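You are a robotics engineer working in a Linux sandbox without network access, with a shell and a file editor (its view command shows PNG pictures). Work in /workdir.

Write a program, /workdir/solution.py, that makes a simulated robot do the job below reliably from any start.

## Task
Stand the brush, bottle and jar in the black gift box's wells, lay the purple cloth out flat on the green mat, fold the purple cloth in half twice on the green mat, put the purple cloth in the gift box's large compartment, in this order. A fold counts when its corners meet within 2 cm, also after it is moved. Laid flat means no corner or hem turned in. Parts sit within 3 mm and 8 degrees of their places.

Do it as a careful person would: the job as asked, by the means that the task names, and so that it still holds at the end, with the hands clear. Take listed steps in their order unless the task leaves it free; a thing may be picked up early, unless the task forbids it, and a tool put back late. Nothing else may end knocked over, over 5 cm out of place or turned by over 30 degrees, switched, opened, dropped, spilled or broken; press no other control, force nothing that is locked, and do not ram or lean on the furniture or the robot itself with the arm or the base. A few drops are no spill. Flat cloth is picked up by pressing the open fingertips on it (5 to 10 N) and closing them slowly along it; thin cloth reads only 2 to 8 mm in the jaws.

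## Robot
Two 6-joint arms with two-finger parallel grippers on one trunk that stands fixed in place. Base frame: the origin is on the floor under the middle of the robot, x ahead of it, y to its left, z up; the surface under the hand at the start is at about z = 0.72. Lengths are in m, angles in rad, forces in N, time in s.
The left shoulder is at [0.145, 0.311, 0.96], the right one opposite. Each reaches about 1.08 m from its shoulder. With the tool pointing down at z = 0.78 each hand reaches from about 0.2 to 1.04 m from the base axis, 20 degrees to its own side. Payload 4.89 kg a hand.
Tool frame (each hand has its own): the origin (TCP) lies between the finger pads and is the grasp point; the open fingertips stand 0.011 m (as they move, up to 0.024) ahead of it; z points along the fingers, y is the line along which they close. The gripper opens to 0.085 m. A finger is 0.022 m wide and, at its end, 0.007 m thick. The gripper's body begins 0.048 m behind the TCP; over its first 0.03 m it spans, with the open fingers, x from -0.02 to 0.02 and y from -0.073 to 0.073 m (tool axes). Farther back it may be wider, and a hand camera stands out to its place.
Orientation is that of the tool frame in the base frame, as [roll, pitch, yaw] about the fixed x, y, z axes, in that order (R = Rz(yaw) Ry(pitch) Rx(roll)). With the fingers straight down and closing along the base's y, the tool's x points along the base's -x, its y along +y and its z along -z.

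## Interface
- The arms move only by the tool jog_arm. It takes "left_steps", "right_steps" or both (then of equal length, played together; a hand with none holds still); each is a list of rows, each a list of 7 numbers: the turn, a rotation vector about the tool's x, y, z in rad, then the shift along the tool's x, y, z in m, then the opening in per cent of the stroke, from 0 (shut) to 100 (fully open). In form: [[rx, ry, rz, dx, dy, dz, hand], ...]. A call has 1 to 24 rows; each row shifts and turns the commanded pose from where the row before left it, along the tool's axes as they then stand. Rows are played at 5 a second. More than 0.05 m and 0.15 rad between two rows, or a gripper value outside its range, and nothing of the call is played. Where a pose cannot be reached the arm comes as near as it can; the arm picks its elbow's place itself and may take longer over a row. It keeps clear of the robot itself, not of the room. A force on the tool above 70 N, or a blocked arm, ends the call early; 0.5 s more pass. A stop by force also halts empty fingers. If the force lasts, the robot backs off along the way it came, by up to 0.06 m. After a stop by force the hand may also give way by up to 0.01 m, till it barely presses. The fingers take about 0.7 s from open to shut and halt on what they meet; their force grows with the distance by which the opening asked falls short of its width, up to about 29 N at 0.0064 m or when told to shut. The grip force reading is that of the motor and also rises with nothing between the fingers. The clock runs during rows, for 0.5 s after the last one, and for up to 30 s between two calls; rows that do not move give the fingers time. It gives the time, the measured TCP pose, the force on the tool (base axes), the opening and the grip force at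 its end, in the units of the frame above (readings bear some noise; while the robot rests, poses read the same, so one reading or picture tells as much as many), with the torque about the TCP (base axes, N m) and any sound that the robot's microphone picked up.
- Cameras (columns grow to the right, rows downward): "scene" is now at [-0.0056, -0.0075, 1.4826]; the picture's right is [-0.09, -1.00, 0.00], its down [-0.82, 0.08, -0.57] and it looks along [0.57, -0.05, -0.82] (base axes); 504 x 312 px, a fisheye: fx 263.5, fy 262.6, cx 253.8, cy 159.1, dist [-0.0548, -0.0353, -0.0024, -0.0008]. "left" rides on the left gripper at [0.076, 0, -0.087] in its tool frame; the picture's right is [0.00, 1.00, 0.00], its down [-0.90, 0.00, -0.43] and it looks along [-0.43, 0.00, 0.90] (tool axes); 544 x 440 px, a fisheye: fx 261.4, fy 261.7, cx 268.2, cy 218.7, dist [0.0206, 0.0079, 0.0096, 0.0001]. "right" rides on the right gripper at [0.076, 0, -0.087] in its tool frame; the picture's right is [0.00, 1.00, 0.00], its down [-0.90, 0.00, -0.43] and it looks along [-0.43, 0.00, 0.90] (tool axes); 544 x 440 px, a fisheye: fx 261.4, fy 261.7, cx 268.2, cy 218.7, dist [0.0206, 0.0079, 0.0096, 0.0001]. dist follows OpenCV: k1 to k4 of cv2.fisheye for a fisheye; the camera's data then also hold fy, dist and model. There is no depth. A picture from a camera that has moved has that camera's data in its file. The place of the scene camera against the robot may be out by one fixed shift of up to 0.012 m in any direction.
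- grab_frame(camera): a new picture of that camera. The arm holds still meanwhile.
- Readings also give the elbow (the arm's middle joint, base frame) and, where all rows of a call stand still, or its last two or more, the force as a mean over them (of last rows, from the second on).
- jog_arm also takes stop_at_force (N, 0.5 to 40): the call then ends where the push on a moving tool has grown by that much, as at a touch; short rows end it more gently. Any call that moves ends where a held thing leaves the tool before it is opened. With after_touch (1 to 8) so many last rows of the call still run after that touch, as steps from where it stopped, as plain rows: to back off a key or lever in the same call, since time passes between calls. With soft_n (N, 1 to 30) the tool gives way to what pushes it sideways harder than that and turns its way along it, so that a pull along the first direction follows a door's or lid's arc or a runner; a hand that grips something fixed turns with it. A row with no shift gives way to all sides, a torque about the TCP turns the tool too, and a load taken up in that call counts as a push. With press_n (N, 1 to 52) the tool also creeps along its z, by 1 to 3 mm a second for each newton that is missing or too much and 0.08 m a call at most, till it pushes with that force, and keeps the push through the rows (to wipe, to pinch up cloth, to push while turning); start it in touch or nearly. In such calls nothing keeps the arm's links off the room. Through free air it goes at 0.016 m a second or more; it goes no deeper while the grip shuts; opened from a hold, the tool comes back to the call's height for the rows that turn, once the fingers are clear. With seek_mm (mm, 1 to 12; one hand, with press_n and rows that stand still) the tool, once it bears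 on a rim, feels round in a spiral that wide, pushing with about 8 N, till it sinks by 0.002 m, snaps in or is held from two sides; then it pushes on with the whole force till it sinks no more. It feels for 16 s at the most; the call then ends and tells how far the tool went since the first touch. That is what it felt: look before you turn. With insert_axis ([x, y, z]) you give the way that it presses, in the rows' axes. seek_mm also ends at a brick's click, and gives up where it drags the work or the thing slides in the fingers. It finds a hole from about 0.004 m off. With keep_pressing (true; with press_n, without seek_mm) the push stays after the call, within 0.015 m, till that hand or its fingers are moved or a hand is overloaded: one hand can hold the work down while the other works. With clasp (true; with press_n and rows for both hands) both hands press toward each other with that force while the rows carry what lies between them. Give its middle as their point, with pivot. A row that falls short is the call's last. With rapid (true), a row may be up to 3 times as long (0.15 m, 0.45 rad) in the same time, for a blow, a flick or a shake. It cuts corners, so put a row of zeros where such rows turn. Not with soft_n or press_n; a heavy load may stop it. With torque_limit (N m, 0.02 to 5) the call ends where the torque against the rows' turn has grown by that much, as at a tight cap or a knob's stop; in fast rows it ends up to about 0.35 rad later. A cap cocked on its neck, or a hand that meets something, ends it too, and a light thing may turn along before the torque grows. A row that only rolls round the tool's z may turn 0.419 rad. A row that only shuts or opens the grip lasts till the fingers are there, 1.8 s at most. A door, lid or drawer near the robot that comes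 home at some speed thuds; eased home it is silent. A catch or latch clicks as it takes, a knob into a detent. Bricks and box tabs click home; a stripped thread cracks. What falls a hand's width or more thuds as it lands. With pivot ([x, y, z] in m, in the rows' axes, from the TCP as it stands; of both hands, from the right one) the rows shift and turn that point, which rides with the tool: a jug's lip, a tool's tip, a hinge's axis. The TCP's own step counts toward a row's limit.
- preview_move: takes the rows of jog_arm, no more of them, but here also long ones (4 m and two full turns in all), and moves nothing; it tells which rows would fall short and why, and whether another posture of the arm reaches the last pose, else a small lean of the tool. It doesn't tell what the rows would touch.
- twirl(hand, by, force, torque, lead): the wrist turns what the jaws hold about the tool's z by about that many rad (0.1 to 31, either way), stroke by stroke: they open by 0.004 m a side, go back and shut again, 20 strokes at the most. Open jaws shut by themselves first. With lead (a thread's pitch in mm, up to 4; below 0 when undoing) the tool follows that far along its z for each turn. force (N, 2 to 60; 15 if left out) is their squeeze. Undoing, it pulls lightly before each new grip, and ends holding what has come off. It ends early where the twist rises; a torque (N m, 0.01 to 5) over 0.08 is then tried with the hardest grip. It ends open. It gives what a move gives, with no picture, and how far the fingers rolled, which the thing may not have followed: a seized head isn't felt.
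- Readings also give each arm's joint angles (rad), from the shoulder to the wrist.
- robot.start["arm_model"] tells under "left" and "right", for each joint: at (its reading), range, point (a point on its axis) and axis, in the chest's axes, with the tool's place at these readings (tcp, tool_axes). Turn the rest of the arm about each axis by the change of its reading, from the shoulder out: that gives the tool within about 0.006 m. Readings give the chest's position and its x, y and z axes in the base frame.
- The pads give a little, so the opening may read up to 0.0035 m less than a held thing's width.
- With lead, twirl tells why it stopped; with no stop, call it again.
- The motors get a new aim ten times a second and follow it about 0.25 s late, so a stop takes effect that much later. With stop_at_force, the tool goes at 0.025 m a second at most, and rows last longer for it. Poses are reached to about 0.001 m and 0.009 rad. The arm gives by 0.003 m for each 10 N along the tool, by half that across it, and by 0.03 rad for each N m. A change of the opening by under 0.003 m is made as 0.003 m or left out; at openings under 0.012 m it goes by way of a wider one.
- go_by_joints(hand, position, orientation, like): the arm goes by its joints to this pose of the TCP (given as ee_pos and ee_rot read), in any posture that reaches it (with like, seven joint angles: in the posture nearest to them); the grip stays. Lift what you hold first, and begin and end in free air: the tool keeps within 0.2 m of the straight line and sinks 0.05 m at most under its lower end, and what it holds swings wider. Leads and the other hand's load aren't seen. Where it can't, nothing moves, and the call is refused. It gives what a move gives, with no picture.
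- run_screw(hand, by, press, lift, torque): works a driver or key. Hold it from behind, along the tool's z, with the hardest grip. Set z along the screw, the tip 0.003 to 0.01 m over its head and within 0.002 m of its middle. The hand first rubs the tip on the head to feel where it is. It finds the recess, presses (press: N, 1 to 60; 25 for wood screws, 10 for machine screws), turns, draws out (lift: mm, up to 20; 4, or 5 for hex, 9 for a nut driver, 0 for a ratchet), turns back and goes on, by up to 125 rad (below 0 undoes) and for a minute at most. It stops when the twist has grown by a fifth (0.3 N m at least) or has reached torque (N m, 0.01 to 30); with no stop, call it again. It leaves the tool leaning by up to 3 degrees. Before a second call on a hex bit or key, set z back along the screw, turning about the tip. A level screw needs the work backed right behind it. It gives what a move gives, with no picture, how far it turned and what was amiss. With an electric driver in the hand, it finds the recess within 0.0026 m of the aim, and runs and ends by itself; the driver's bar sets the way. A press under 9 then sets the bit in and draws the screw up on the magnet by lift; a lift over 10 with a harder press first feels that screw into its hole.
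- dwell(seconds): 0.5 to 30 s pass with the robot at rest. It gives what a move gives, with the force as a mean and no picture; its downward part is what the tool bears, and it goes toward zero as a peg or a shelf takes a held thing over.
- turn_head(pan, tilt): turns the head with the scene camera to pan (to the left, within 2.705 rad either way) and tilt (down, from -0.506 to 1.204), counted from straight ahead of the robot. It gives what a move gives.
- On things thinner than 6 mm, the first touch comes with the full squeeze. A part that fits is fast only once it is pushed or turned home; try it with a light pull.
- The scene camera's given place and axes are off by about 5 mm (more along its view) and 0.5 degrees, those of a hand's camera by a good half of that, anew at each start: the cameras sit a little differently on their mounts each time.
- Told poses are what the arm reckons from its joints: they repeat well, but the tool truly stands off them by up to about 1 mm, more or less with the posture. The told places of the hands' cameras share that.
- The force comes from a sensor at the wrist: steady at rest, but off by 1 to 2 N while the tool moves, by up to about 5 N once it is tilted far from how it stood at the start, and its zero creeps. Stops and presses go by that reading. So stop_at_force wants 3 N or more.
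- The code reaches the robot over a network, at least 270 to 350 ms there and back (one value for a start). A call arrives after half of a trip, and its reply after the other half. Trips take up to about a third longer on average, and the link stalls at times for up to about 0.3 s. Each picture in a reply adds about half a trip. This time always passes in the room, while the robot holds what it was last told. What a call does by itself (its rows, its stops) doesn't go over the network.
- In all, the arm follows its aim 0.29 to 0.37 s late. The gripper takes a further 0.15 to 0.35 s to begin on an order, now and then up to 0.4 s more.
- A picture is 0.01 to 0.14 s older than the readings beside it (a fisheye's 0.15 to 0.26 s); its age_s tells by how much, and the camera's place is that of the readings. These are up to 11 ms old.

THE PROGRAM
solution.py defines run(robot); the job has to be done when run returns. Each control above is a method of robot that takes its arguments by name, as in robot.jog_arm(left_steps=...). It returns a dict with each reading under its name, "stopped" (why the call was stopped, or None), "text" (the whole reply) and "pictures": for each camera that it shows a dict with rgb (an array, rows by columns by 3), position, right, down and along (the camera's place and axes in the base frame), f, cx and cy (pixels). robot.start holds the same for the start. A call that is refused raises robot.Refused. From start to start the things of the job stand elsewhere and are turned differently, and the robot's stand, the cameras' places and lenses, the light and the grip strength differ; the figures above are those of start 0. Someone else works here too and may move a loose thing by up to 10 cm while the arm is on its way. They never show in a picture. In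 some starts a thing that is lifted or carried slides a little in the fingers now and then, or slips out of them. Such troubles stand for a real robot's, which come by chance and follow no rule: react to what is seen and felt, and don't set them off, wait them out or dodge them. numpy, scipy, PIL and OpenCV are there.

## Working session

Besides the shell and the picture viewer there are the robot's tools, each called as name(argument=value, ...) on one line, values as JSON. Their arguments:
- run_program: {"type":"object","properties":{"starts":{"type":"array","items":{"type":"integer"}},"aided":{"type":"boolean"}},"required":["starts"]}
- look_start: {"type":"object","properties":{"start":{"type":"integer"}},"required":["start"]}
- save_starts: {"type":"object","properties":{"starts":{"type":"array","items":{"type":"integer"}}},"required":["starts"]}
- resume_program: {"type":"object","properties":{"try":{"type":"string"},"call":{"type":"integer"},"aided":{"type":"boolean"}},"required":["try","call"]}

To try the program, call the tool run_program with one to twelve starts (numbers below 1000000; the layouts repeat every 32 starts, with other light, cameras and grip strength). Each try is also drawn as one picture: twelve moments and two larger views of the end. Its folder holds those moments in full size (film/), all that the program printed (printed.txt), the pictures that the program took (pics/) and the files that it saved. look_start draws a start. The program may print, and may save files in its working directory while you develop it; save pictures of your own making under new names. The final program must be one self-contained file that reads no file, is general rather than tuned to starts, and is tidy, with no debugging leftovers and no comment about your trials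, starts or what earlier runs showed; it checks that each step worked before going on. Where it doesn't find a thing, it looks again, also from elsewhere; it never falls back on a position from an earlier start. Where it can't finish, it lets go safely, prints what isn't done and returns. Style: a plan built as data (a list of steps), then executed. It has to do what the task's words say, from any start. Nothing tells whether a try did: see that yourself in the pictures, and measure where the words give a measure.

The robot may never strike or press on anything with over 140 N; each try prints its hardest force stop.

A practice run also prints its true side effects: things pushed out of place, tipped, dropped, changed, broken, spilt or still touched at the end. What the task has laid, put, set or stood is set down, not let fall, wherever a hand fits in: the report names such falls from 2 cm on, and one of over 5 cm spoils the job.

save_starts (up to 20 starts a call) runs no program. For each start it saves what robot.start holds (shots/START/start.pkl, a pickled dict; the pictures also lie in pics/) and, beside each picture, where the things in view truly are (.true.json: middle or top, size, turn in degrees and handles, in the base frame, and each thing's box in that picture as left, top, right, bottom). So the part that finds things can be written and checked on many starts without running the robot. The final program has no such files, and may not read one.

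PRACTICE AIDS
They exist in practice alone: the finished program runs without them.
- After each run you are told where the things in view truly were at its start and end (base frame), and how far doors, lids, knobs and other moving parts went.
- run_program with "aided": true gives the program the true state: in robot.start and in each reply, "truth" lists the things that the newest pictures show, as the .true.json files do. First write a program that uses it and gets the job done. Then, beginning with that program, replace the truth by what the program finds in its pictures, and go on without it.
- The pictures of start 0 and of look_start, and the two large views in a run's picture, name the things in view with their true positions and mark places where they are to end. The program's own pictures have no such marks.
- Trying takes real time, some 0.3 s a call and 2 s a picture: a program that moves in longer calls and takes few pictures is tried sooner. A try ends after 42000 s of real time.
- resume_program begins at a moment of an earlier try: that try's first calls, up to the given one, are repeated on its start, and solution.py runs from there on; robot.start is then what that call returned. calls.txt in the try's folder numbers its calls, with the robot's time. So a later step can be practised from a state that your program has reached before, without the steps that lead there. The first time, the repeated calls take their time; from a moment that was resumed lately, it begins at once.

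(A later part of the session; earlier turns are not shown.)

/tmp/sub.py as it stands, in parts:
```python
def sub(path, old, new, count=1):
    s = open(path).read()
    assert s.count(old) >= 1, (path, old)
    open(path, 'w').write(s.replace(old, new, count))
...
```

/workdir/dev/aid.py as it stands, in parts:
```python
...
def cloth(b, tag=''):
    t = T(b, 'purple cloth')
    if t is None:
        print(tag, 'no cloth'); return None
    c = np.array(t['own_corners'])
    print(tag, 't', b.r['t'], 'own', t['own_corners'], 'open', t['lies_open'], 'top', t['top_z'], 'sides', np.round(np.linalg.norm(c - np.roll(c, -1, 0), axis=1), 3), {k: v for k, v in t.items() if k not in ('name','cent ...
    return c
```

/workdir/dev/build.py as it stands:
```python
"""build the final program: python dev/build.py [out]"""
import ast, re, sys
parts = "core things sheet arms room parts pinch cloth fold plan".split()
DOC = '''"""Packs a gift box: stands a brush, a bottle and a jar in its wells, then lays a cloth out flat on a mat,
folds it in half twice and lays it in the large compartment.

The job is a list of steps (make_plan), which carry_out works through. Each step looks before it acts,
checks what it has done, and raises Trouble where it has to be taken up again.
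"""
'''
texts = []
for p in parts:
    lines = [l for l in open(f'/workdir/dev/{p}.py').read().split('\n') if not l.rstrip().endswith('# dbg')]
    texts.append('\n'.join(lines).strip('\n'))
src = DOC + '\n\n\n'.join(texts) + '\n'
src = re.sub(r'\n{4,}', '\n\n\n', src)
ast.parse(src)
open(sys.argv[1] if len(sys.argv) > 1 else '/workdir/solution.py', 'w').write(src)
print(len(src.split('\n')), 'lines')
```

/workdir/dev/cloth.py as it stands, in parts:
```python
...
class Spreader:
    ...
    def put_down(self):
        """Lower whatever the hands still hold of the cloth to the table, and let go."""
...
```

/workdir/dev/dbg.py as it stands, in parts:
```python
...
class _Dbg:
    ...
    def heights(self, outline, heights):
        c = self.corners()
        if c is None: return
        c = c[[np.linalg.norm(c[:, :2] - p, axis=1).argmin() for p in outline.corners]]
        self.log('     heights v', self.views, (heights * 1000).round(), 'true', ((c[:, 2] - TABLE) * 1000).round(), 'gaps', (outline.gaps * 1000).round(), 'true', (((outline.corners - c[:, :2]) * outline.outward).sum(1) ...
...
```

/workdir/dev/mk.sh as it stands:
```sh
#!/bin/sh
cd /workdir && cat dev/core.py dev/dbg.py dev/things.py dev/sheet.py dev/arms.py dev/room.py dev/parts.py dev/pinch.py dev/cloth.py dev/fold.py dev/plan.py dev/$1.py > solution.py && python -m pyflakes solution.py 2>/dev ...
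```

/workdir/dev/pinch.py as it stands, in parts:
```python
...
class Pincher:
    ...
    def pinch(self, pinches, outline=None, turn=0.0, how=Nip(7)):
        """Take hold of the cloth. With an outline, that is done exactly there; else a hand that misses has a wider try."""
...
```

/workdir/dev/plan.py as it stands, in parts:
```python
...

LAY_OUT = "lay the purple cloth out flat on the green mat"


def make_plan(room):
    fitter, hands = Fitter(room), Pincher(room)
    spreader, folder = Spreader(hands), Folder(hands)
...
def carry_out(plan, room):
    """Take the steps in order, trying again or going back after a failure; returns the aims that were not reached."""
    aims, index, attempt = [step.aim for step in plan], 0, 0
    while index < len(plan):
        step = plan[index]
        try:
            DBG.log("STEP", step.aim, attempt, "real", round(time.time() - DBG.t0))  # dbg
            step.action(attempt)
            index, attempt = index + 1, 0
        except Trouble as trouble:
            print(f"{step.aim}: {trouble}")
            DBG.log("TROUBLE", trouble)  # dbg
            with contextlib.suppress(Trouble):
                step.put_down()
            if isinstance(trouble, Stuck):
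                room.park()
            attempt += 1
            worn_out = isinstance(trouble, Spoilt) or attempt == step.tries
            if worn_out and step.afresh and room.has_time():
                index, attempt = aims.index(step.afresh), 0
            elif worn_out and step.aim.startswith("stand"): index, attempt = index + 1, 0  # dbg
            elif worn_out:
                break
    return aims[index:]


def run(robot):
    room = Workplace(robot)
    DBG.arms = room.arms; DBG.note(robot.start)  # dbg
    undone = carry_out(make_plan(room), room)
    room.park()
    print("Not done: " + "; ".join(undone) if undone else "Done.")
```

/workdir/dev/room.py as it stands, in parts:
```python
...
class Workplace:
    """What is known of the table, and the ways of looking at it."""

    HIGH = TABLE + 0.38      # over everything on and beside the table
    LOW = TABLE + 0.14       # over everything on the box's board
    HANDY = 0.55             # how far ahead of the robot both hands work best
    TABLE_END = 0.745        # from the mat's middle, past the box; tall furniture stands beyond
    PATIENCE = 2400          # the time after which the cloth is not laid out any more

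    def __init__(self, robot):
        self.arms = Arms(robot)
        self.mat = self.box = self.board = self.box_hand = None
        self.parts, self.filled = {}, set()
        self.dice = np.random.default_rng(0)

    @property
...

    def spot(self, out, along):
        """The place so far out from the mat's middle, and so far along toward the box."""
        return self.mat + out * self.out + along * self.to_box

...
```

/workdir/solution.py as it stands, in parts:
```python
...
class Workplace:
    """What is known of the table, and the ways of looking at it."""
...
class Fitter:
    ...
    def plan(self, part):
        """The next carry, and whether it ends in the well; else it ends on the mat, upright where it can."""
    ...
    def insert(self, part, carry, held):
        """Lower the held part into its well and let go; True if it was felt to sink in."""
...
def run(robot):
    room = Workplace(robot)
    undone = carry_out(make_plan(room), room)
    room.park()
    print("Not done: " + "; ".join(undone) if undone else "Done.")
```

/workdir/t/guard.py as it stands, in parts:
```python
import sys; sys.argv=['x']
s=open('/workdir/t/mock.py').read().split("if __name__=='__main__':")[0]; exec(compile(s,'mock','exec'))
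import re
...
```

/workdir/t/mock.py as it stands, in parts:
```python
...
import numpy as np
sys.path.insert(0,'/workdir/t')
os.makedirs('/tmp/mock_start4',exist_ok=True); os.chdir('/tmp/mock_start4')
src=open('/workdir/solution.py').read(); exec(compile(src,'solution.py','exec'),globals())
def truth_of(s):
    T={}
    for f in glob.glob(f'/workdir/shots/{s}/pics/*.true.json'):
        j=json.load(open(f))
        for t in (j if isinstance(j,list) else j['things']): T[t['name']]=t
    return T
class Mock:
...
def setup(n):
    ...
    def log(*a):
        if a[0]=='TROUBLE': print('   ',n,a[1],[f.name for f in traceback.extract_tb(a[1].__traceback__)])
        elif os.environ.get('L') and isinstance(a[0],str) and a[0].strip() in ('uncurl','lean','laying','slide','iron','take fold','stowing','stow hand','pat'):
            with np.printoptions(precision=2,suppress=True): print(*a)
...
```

```bash
cd /workdir; cp -r dev dev029; grep -n "heights = 0.002" -A3 dev/pinch.py; grep -n "except Trouble as trouble" -A5 dev/cloth.py dev/parts.py; awk 'NR>=1098 && NR<=1369' solution.py
```

```text
81:        heights = 0.002 + 1.85 * (reaches[1] - reaches[0]) * np.sign(outline.outward @ room.left)
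82-        DBG.heights(outline, heights)  # dbg
83-        return heights
84-
dev/cloth.py:345:            except Trouble as trouble:
dev/cloth.py-346-                DBG.log("TROUBLE", trouble)  # dbg
dev/cloth.py-347-                if isinstance(trouble, Stuck):
dev/cloth.py-348-                    self.put_down()
dev/cloth.py-349-                    self.room.park()
dev/cloth.py-350-        raise Trouble("the purple cloth does not come flat")
# ---------------------------------------------------------------- standing the parts in their wells

# `held` is the hand's frame in the part's own; `pick` and `put` are the hand's poses at either end.
Carry = namedtuple("Carry", "cost hand held pick put opening")


class Fitter:
    """Stands the parts in the box's wells."""

    def __init__(self, room):
        self.room, self.arms = room, room.arms
        self.whims = {}          # extra costs that vary the choice of grip from one attempt to the next
        self.doubted = None      # where a part was thought to be when it last seemed to have been moved
        self.carried = None

    def seat(self, part):
        return self.room.box * Frame(at_height(part.well, WELL_FLOOR), np.eye(3))

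    def strain(self, hand, q, width, play, obstacles):
        """How awkward it is to come down to q with the fingers `play` wider than `width`; infinite where that cannot be done."""
        arms = self.arms
        if arms.stretch(hand, q) > -0.002 or arms.cramp(hand, q) > -0.002 or arms.twist(hand, q) > arms.ROLL - 0.15:
            return np.inf
        free = min(clearance(shifted(q, z=z), width + play, obstacles) for z in (0.0, 0.015, 0.035))
        if free < -0.001 or any(clearance(q, width + gap, obstacles) < -0.001 for gap in np.arange(-0.005, play, 0.008)):
            return np.inf
        return 60 * max(0.008 - free, 0) + 0.04 * arms.twist(hand, q) + 12 * self.room.crowding(hand, q)

    def grasps(self, part, frame, pitch):
        """The ways to grip the part with the fingers pitched so, each as (cost, hand's pose, its frame in the part's)."""
        lying = frame.tilt() > 0.8
        aim = frame(UP * (min(0.028, part.height / 2) if lying else part.hold))
        if lying:
            depth, yaws = 0.005, bearing(frame.axes[:, 2]) + np.array([0, np.pi])
        else:
            depth = (part.hold - part.lowest - 0.011 * np.sin(abs(pitch))) / np.cos(pitch)
            yaws = np.arange(24) * np.pi / 12 if part.round else bearing(frame.axes[:, 1]) + np.array([0, np.pi])
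        for yaw in yaws:
            slope = 0.0 if part.round else np.arcsin(-frame.axes[:2, 2] @ heading(yaw))
            upright = frame if part.round else Frame(frame.place, turned(UP * yaw) @ turned([0, -slope, 0]) @ turned(UP * np.pi / 2))
            square = frame_of(pose(aim, aim[2], yaw, heading(yaw) * (pitch + slope)))
            back = Frame(UP * (depth - fingertip(part.width)), np.eye(3))
            for roll in (0.0,) if part.round else (0.0, -0.12, 0.12, -0.24, 0.24):
                rolled = Frame(aim, turned(at_height(heading(yaw), 0) * roll) @ square.axes)
                yield 3 * abs(roll), pose_of(rolled * back), upright.inverse() * square * back

    def best_carry(self, part, goals, pitches):
        """The least awkward way to take the part to one of the goals (frames), or None."""
        frame, obstacles, best = self.room.parts[part.name], self.room.obstacles(part), None
        for hand, pitch in itertools.product(HANDS, pitches):
            picks = []
            for cost, q, held in self.grasps(part, frame, pitch):
                q = self.arms.unwound(hand, q)
                cost += 1.5 * abs(pitch) + self.whims[hand] @ heading(q[3])
                picks += [(cost + extra + self.strain(hand, q, part.width, play, obstacles), q, held, part.width + play)
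                          for extra, play in ((0.0, 0.02), (0.15, 0.008))]
            picks = sorted((each for each in picks if np.isfinite(each[0])), key=lambda each: each[0])
            for (cost, pick, held, opening), goal in itertools.product(picks[:1 if part.round and frame.tilt() < 0.8 else 4], goals):
                put = self.arms.unwound(hand, pose_of(goal * held))
                total = cost + self.strain(hand, put, part.width, 0.008, obstacles)
                if total < (np.inf if best is None else best.cost):
                    best = Carry(total, hand, held, pick, put, opening)
        return best

    def free_spot(self, part):
        """A place on the mat, clear of the things, that both hands come near."""
        room = self.room
        spots = [room.spot(*offset) for offset in itertools.product(np.linspace(-0.15, 0.15, 7), repeat=2)]
        obstacles = room.obstacles(part)[:, :2]
        return min(spots, key=lambda xy: max(length(xy - self.arms.shoulder[hand][:2]) for hand in HANDS)
                   + 5 * max(0.0, 0.13 - np.linalg.norm(obstacles - xy, axis=1).min()))

    def plan(self, part):
        """The next carry, and whether it ends in the well; else it ends on the mat, upright where it can."""
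        frame, spot = self.room.parts[part.name], self.free_spot(part)
        spins = [Frame((0, 0, 0), turned(UP * yaw)) for yaw in np.arange(24) * np.pi / 12]
        standing = [Frame(at_height(spot, TABLE), spin.axes) for spin in spins]
        gentle, near_spot = (0.0, -0.08, 0.08, -0.16, 0.16, -0.25, 0.25, -0.35, 0.35, -0.45), length(frame.place[:2] - spot) < 0.1
        if frame.tilt() < 0.8:
            carry = self.best_carry(part, [self.seat(part) * spin for spin in spins[::1 if part.round else 12]], gentle)
            home = carry is not None and (carry.cost < 1.6 or near_spot)
            carry = carry if home else self.best_carry(part, standing, gentle)
        else:
            axes = turned(UP * (bearing(-self.room.to_box) - bearing(frame.axes[:, 2]))) @ frame.axes
            lying = Frame(at_height(spot, TABLE + part.width / 2) - axes[:, 2] * part.height / 2, axes)
            home, carry = False, near_spot and self.best_carry(part, standing, (-1.0, -1.1)) or self.best_carry(part, [lying], gentle)
        if carry is None:
            self.draw_clear(part)
            raise Trouble(f"there was no room to grip the {part.name}")
        return carry, home

    def draw_clear(self, part):
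        """Press the fingertips on a part, and draw it a little way from what hems it in."""
        room, arms, frame = self.room, self.arms, self.room.parts[part.name]
        points, obstacles = frame(np.vstack([piece.points for piece in part.pieces])), room.obstacles(part)
        middle, body = frame(UP * part.height / 2)[:2], np.vstack([np.linspace(a, b, 8) for a, b in zip(points, points[::-1])])[:, :2]

        def freedom(way):
            gaps = [np.linalg.norm(obstacles[:, None, :2] - body - share * way, axis=2).min() for share in (0.3, 0.6, 1.0)]
            return np.mean(gaps) + 0.1 * way @ unit(room.mat - middle)
        way, hand = max(ring(0.03, 16), key=freedom), room.handiest(middle)
        q = arms.unwound(hand, pose(middle, points[:, 2].max() + fingertip(0.012), bearing(leftward(way))), np.pi)
        q = arms.within_reach(hand, q)
        q = shifted(q, -q[4:] * fingertip(0.012))
        room.bring({hand: shifted(q, z=0.06)}, 0.012)
        arms.go(hand, shifted(q, z=0.012), rest=1)
        arms.go(hand, shifted(q, z=-0.012), step=0.004, stop_at_force=3)
        arms.go(hand, shifted(arms.pose(hand), way), step=0.004, press_n=4)
        arms.go(hand, shifted(arms.pose(hand), z=0.05))
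        room.parts[part.name] = Frame(frame.place + at_height(way, 0), frame.axes)

    def still_there(self, part, hand):
        """Whether one more picture shows the part where it was measured, or it was measured there twice."""
        known = self.room.parts[part.name]
        view = self.arms.look(hand)
        if not view.shows(known(UP * part.height)) or self.doubted is not None and length(self.doubted - known.place) < 0.003:
            return True
        frame, overlap = part_closely(part, [view], known, (1.5,))
        moved = view.cast(frame(UP * part.hold), TABLE) - view.cast(known(UP * part.hold), TABLE)
        self.doubted = None if overlap > 0.4 and length(moved) < 0.004 else known.place
        return self.doubted is None

    def pick(self, part, carry):
        """Grip the part; returns the hand's frame in the part's own."""
        arms, hand = self.arms, carry.hand
        self.room.bring({hand: shifted(carry.pick, z=0.075)}, STROKE)
        if not self.still_there(part, hand):
            raise Trouble(f"the {part.name} has been moved")
        arms.go(hand, shifted(carry.pick, z=0.045), grip=carry.opening, rest=1)
        if not arms.go(hand, carry.pick, step=0.006, stop_at_force=4):
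            arms.go(hand, carry.pick, rest=1)
        if arms.place(hand)[2] - carry.pick[2] > 0.004:
            raise Trouble(f"the fingers met something on the way to the {part.name}")
        error = frame_of(carry.pick).inverse() * arms.frame(hand)
        arms.play({hand: [(arms.pose(hand), opening) for opening in (part.width + 0.004, part.width - 0.003, 0.0, 0.0)]})
        self.carried = (part, carry)
        if not self.holds(part, hand):
            raise Trouble(f"the fingers missed the {part.name}")
        return carry.held * Frame(error.place * (1, 0, 1), error.axes)

    def holds(self, part, hand):
        return part.width - 0.006 < self.arms.opening(hand) < part.width + 0.003 and self.arms.squeeze(hand) > 3

    def carry_over(self, part, carry):
        """Lift the part just over what lies on its way, and bring it above its goal."""
        arms, hand = self.arms, carry.hand
        obstacles = self.room.obstacles(part)
        way = np.linspace(arms.place(hand)[:2], carry.put[:2], 12)
        near = np.linalg.norm(obstacles[:, None, :2] - way, axis=2).min(1) < 0.09
        z = obstacles[near, 2].max(initial=TABLE + 0.01) + 0.016 + length(carry.held.place)
        arms.go(hand, shifted(arms.pose(hand), z=0.015), step=0.008)
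        arms.go(hand, arms.raised(hand, z), shifted(carry.put, z=max(z - carry.put[2], 0.02)), step=0.03, rest=2)
        if not self.holds(part, hand):
            raise Slip(f"the {part.name} slipped from the fingers")

    def lower(self, hand, put):
        """Lower the held part to `put`; True unless it comes to bear well above that."""
        arms = self.arms
        arms.go(hand, shifted(put, z=0.018), step=0.012, rest=1)
        arms.go(hand, shifted(put, z=0.016), rest=1)
        arms.go(hand, shifted(put, z=-0.006), step=0.002, stop_at_force=4)
        return arms.place(hand)[2] - put[2] < 0.0035

    def let_go(self, part, hand):
        arms, self.carried = self.arms, None
        arms.set_grips({hand: max(part.width, arms.opening(hand)) + 0.008}, 4)
        arms.go(hand, shifted(arms.pose(hand), z=0.05), step=0.015)

    def put_down(self):
        """Set a part that is still held back where it was taken, and open the fingers."""
        if self.carried:
            part, carry = self.carried
            with contextlib.suppress(Trouble):
                if self.holds(part, carry.hand):
                    self.carry_over(part, carry._replace(put=carry.pick))
            with contextlib.suppress(Trouble):
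                if self.arms.opening(carry.hand) > 0.008 and self.arms.squeeze(carry.hand) > 3:
                    self.arms.go(carry.hand, shifted(self.arms.pose(carry.hand), z=-0.2), step=0.005, stop_at_force=4)
            self.let_go(part, carry.hand)

    def insert(self, part, carry, held):
        """Lower the held part into its well and let go; True if it was felt to sink in."""
        room, arms, hand = self.room, self.arms, carry.hand
        spin = self.seat(part).inverse() * frame_of(carry.put) * carry.held.inverse()
        box, share = box_closely([arms.look(hand)], room.box, room.filled)
        if share < 0.5 or length(box(at_height(part.well, 0)) - room.box(at_height(part.well, 0))) > 0.0025:
            room.find_box(hand)
        put = arms.unwound(hand, pose_of(self.seat(part) * spin * held))
        if length(arms.place(hand)[:2] - put[:2]) > 0.01:
            room.bring({hand: shifted(put, z=0.03)})
        sunk = self.lower(hand, put)
        if not sunk:
            arms.play({hand: [(arms.pose(hand), 0.0)] * 3}, press_n=8, seek_mm=4, insert_axis=list(-arms.frame(hand).axes[2]))
            sunk = arms.place(hand)[2] - put[2] < 0.0035
        left_at = (arms.frame(hand) * held.inverse()).place
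        room.parts[part.name] = Frame(at_height(left_at[:2], self.seat(part).place[2]), (self.seat(part) * spin).axes)
        self.let_go(part, hand)
        return sunk

    def look_at(self, hand, frame):
        return self.room.views_of(hand, frame.place[:2], self.room.LOW + 0.005, (-1.57, 1.57))

    def seen_sunk(self, part, views, expected):
        """Whether the part is seen where it is expected, sunk in a well."""
        frame, overlap = part_closely(part, views, expected, sunk=INSERT_TOP - WELL_FLOOR)
        off = expected.inverse() * frame
        skew = 0.0 if part.round else abs(wrap(bearing(off.axes[:, 0]), np.pi))
        return overlap > 0.4 and length(off.place[:2]) < 0.004 and off.place[2] < 0.0035 and skew < 0.1

    def sits(self, part, hand):
        """Whether the part is seen in its well, with the box measured afresh."""
        room = self.room
        room.filled.add(part.well)
        room.find_box(hand)
        if self.seen_sunk(part, self.look_at(hand, self.seat(part)), self.seat(part)):
            room.parts[part.name] = self.seat(part)
        else:
            room.filled.discard(part.well)
        return part.well in room.filled

    def stand(self, part, attempt):
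        """Take the part to its well, by way of the mat if it lies on its side or is hard to get at."""
        room = self.room
        self.whims = {hand: room.dice.normal(size=2) * 0.1 * min(attempt, 3) for hand in HANDS}
        room.filled.discard(part.well)
        for _ in range(5):
            if part.name not in room.parts:
                room.find_part(part)
            looker = room.handiest(room.parts[part.name].place[:2])
            if not room.measure_part(part, looker):
                room.find_part(part)
                continue
            carry, home = self.plan(part)
            if home:
                if carry.hand != looker and not room.measure_part(part, carry.hand):
                    continue
                room.find_box(carry.hand)
                carry, home = self.plan(part)
            held = self.pick(part, carry)
            self.carry_over(part, carry)
            if home:
                sunk, left_at = self.insert(part, carry, held), room.parts[part.name]
                if sunk and self.seen_sunk(part, self.look_at(carry.hand, left_at), left_at) or self.sits(part, carry.hand):
                    room.filled.add(part.well)
                    return
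                raise Trouble(f"the {part.name} does not sit in its well")
            self.lower(carry.hand, carry.put)
            self.let_go(part, carry.hand)
            room.parts[part.name] = frame_of(carry.put) * carry.held.inverse()
        raise Trouble(f"the {part.name} could not be brought to its well")

    def review(self, attempt):
        """Look at each part in its well once more, and stand it there again if it has come out."""
        room = self.room
        hand = room.handiest(self.seat(PARTS[0]).place[:2])
        views = room.find_box(hand)
        for part in PARTS:
            if not self.seen_sunk(part, views, self.seat(part)) and not self.sits(part, hand):
                self.stand(part, attempt)


# ---------------------------------------------------------------- hands on the cloth

# The fingers are set down round `place`, `opening` apart along `inward`, and meet `shift` further that way.
# They may be turned off that line by up to `swing`, and are tipped to point inward by `tip`.
Pinch = namedtuple("Pinch", "place inward opening shift swing tip", defaults=[0.0, 0.0, 0.0])

# The fingers bear on the cloth with `press` while they close by `gather`; then they rise by `ease`, and shut.
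Nip = namedtuple("Nip", "press gather ease", defaults=[STROKE, 0.0])


def pinch_at(edge, inward, margin, opening, swing=0.7):
```

```bash
cd /workdir; cat > t/ed30.py <<'EOF'
import sys; sys.path.insert(0,'/workdir/t')
from sub import sub
sub('dev/room.py','PATIENCE = 2400 ','PATIENCE = 3000 ')
sub('dev/pinch.py','''        heights = 0.002 + 1.85 * (reaches[1] - reaches[0]) * np.sign(outline.outward @ room.left)
        DBG.heights(outline, heights)  # dbg
        return heights
''','''        return 0.002 + 1.85 * (reaches[1] - reaches[0]) * np.sign(outline.outward @ room.left)
''')
sub('dev/cloth.py','''                DBG.log("TROUBLE", trouble)  # dbg
                if isinstance(trouble, Stuck):''','''                DBG.log("TROUBLE", trouble)  # dbg
                self.room.report(trouble)
                if isinstance(trouble, Stuck):''')
sub('dev/room.py','''    def spot(self, out, along):''','''    def report(self, news):
        print(f"{self.arms.readings['t']:5.0f} s  {news}")

    def spot(self, out, along):''')
sub('dev/plan.py','''            index, attempt = index + 1, 0
        except Trouble as trouble:
            print(f"{step.aim}: {trouble}")
''','''            room.report(f"{step.aim}: done")
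            index, attempt = index + 1, 0
        except MISHAPS as trouble:
            room.report(f"{step.aim}: {trouble}")
''')
sub('dev/plan.py','''with contextlib.suppress(Trouble):
                step.put_down()''','''with contextlib.suppress(*MISHAPS):
                step.put_down()''')
sub('dev/plan.py','''LAY_OUT = "lay the purple cloth out flat on the green mat"
''','''LAY_OUT = "lay the purple cloth out flat on the green mat"

# Besides the checks that fail, a poor picture can leave a fit with nothing to work on.
MISHAPS = (Trouble, LookupError, ValueError, cv2.error)
''')
sub('dev/plan.py','''    print("Not done: " + "; ".join(undone) if undone else "Done.")''','''    room.report("Not done: " + "; ".join(undone) if undone else "The job is done.")''')
EOF
python t/ed30.py; python dev/build.py; python t/lint.py solution.py; sed -n 1,30p solution.py; tail -45 solution.py
cat > t/mockf.py <<'EOF'
"""mock run of the final (stripped) build"""
import sys, time, traceback, types, os
src=open('/workdir/t/mock.py').read()
src=src.replace("def truth_of(s):","import time, traceback, types\nDBG=types.SimpleNamespace(); V={}; variant=lambda n:{}\ndef truth_of(s):",1)
exec(compile(src,'mock.py','exec'))
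EOF
(python t/mockf.py 0 6 > /tmp/m1.txt 2>&1 & FULL=1 python t/mockf.py 16 19 > /tmp/m2.txt 2>&1; wait); cat /tmp/m1.txt /tmp/m2.txt
```

```text
2287 lines
unused top []
attrs stored, never read []
unused in fold_once ['tip']
longest line 160
"""Packs a gift box: stands a brush, a bottle and a jar in its wells, then lays a cloth out flat on a mat,
folds it in half twice and lays it in the large compartment.

The job is a list of steps (make_plan), which carry_out works through. Each step looks before it acts,
checks what it has done, and raises Trouble where it has to be taken up again.
"""
import contextlib
import copy
import functools
import itertools
from collections import namedtuple

import cv2
import numpy as np
from scipy import ndimage, optimize
from scipy.spatial.transform import Rotation

HANDS = ("left", "right")
OTHER = {"left": "right", "right": "left"}
TABLE = 0.72
UP = np.array([0.0, 0.0, 1.0])


class Trouble(Exception):
    """A step did not work out and has to be taken up again."""


# ---------------------------------------------------------------- geometry

def unit(v):
def make_plan(room):
    fitter, hands = Fitter(room), Pincher(room)
    spreader, folder = Spreader(hands), Folder(hands)
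    return [
        Step("find the green mat and the gift box", room.survey, 4, fitter.put_down),
        Step("calibrate the hands' cameras", room.calibrate, 4, fitter.put_down),
        *(Step(f"stand the {part.name} in its well", functools.partial(fitter.stand, part), 10, fitter.put_down) for part in PARTS),
        Step(LAY_OUT, spreader.lay_flat, 3, spreader.put_down),
        Step("fold the purple cloth in half", folder.fold_once, 4, spreader.put_down, LAY_OUT),
        Step("fold the purple cloth in half again", folder.fold_again, 4, spreader.put_down, LAY_OUT),
        Step("even up the layers of the purple cloth", folder.even_up, 4, spreader.put_down, LAY_OUT),
        Step("put the purple cloth in the large compartment", folder.stow, 4, spreader.put_down, LAY_OUT),
        Step("see that the parts still stand in their wells", fitter.review, 4, fitter.put_down),
    ]


def carry_out(plan, room):
    """Take the steps in order, trying again or going back after a failure; returns the aims that were not reached."""
    aims, index, attempt = [step.aim for step in plan], 0, 0
    while index < len(plan):
        step = plan[index]
        try:
            step.action(attempt)
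            room.report(f"{step.aim}: done")
            index, attempt = index + 1, 0
        except MISHAPS as trouble:
            room.report(f"{step.aim}: {trouble}")
            with contextlib.suppress(*MISHAPS):
                step.put_down()
            if isinstance(trouble, Stuck):
                room.park()
            attempt += 1
            worn_out = isinstance(trouble, Spoilt) or attempt == step.tries
            if worn_out and step.afresh and room.has_time():
                index, attempt = aims.index(step.afresh), 0
            elif worn_out:
                break
    return aims[index:]


def run(robot):
    room = Workplace(robot)
    undone = carry_out(make_plan(room), room)
    room.park()
    room.report("Not done: " + "; ".join(undone) if undone else "The job is done.")
0 ok 0 t 542 flat 0.077 0.09 | iron 0.291 0.37 | over 0.032 0.00 | f1 0.008 0.68 | f2 0.050 0.62 | even 0.338 0.60 | stow 0.185 0.60 short 0 work [ 0.54 -0.28] mat [ 0.76 -0.26] [ 0.72 -0.22] 12
6 ok 0 t 531 flat 0.077 0.00 | iron 0.237 0.35 | over 0.062 0.00 | f1 0.021 0.68 | f2 0.050 0.62 | even 0.240 0.60 | stow 0.252 0.60 short 0.0 work [ 0.5  -0.01] mat [ 0.44 -0.09] [ 0.46 -0.05] 10
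16 ok 0 t 788 flat -0.001 0.66 | iron 0.205 0.68 | over 0.024 0.28 | f1 0.008 0.79 | f2 0.019 0.79 | even 0.375 0.60 | stow 0.311 0.60 short 0.017 work [ 0.56 -0.43] mat [ 0.76 -0.41] [ 0.72 -0.37] 24
19 ok 0 t 771 flat 0.014 0.72 | iron 0.230 0.35 | over 0.023 0.33 | f1 -0.005 0.92 | f2 0.054 0.84 | even 0.378 0.60 | stow 0.333 0.60 short 0.012 work [ 0.57 -0.44] mat [ 0.81 -0.36] [ 0.76 -0.36] 30
```

```bash
cd /workdir; cat > t/mockrun.py <<'EOF'
import sys
sys.argv=sys.argv[:1]
exec(open('/workdir/t/mockf.py').read())
T,r,room=setup(3)
r2=Mock(3); 
W=Workplace.__init__
def init(s,robot): W(s,robot); robot.arms=s.arms
Workplace.__init__=init
run(r2)
EOF
timeout 500 python t/mockrun.py 2>&1 | tail -20; cp solution.py v/final_a.py; du -sh /workdir /workdir/runs
```

```text
    4 s  find the green mat and the gift box: done
   71 s  calibrate the hands' cameras: done
  125 s  stand the brush in its well: the fingers missed the brush
  163 s  stand the brush in its well: the fingers missed the brush
  201 s  stand the brush in its well: the fingers missed the brush
  239 s  stand the brush in its well: the fingers missed the brush
  277 s  stand the brush in its well: the fingers missed the brush
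  321 s  stand the brush in its well: the fingers missed the brush
  359 s  stand the brush in its well: the fingers missed the brush
  399 s  stand the brush in its well: the fingers missed the brush
  437 s  stand the brush in its well: the fingers missed the brush
  476 s  stand the brush in its well: the fingers missed the brush
  484 s  Not done: stand the brush in its well; stand the bottle in its well; stand the jar in its well; lay the purple cloth out flat on the green mat; fold the purple cloth in half; fold the purple cloth in half again; even up the layers of the purple cloth; put the purple cloth in the large compartment; see that the parts still stand in their wells
484M	/workdir
```

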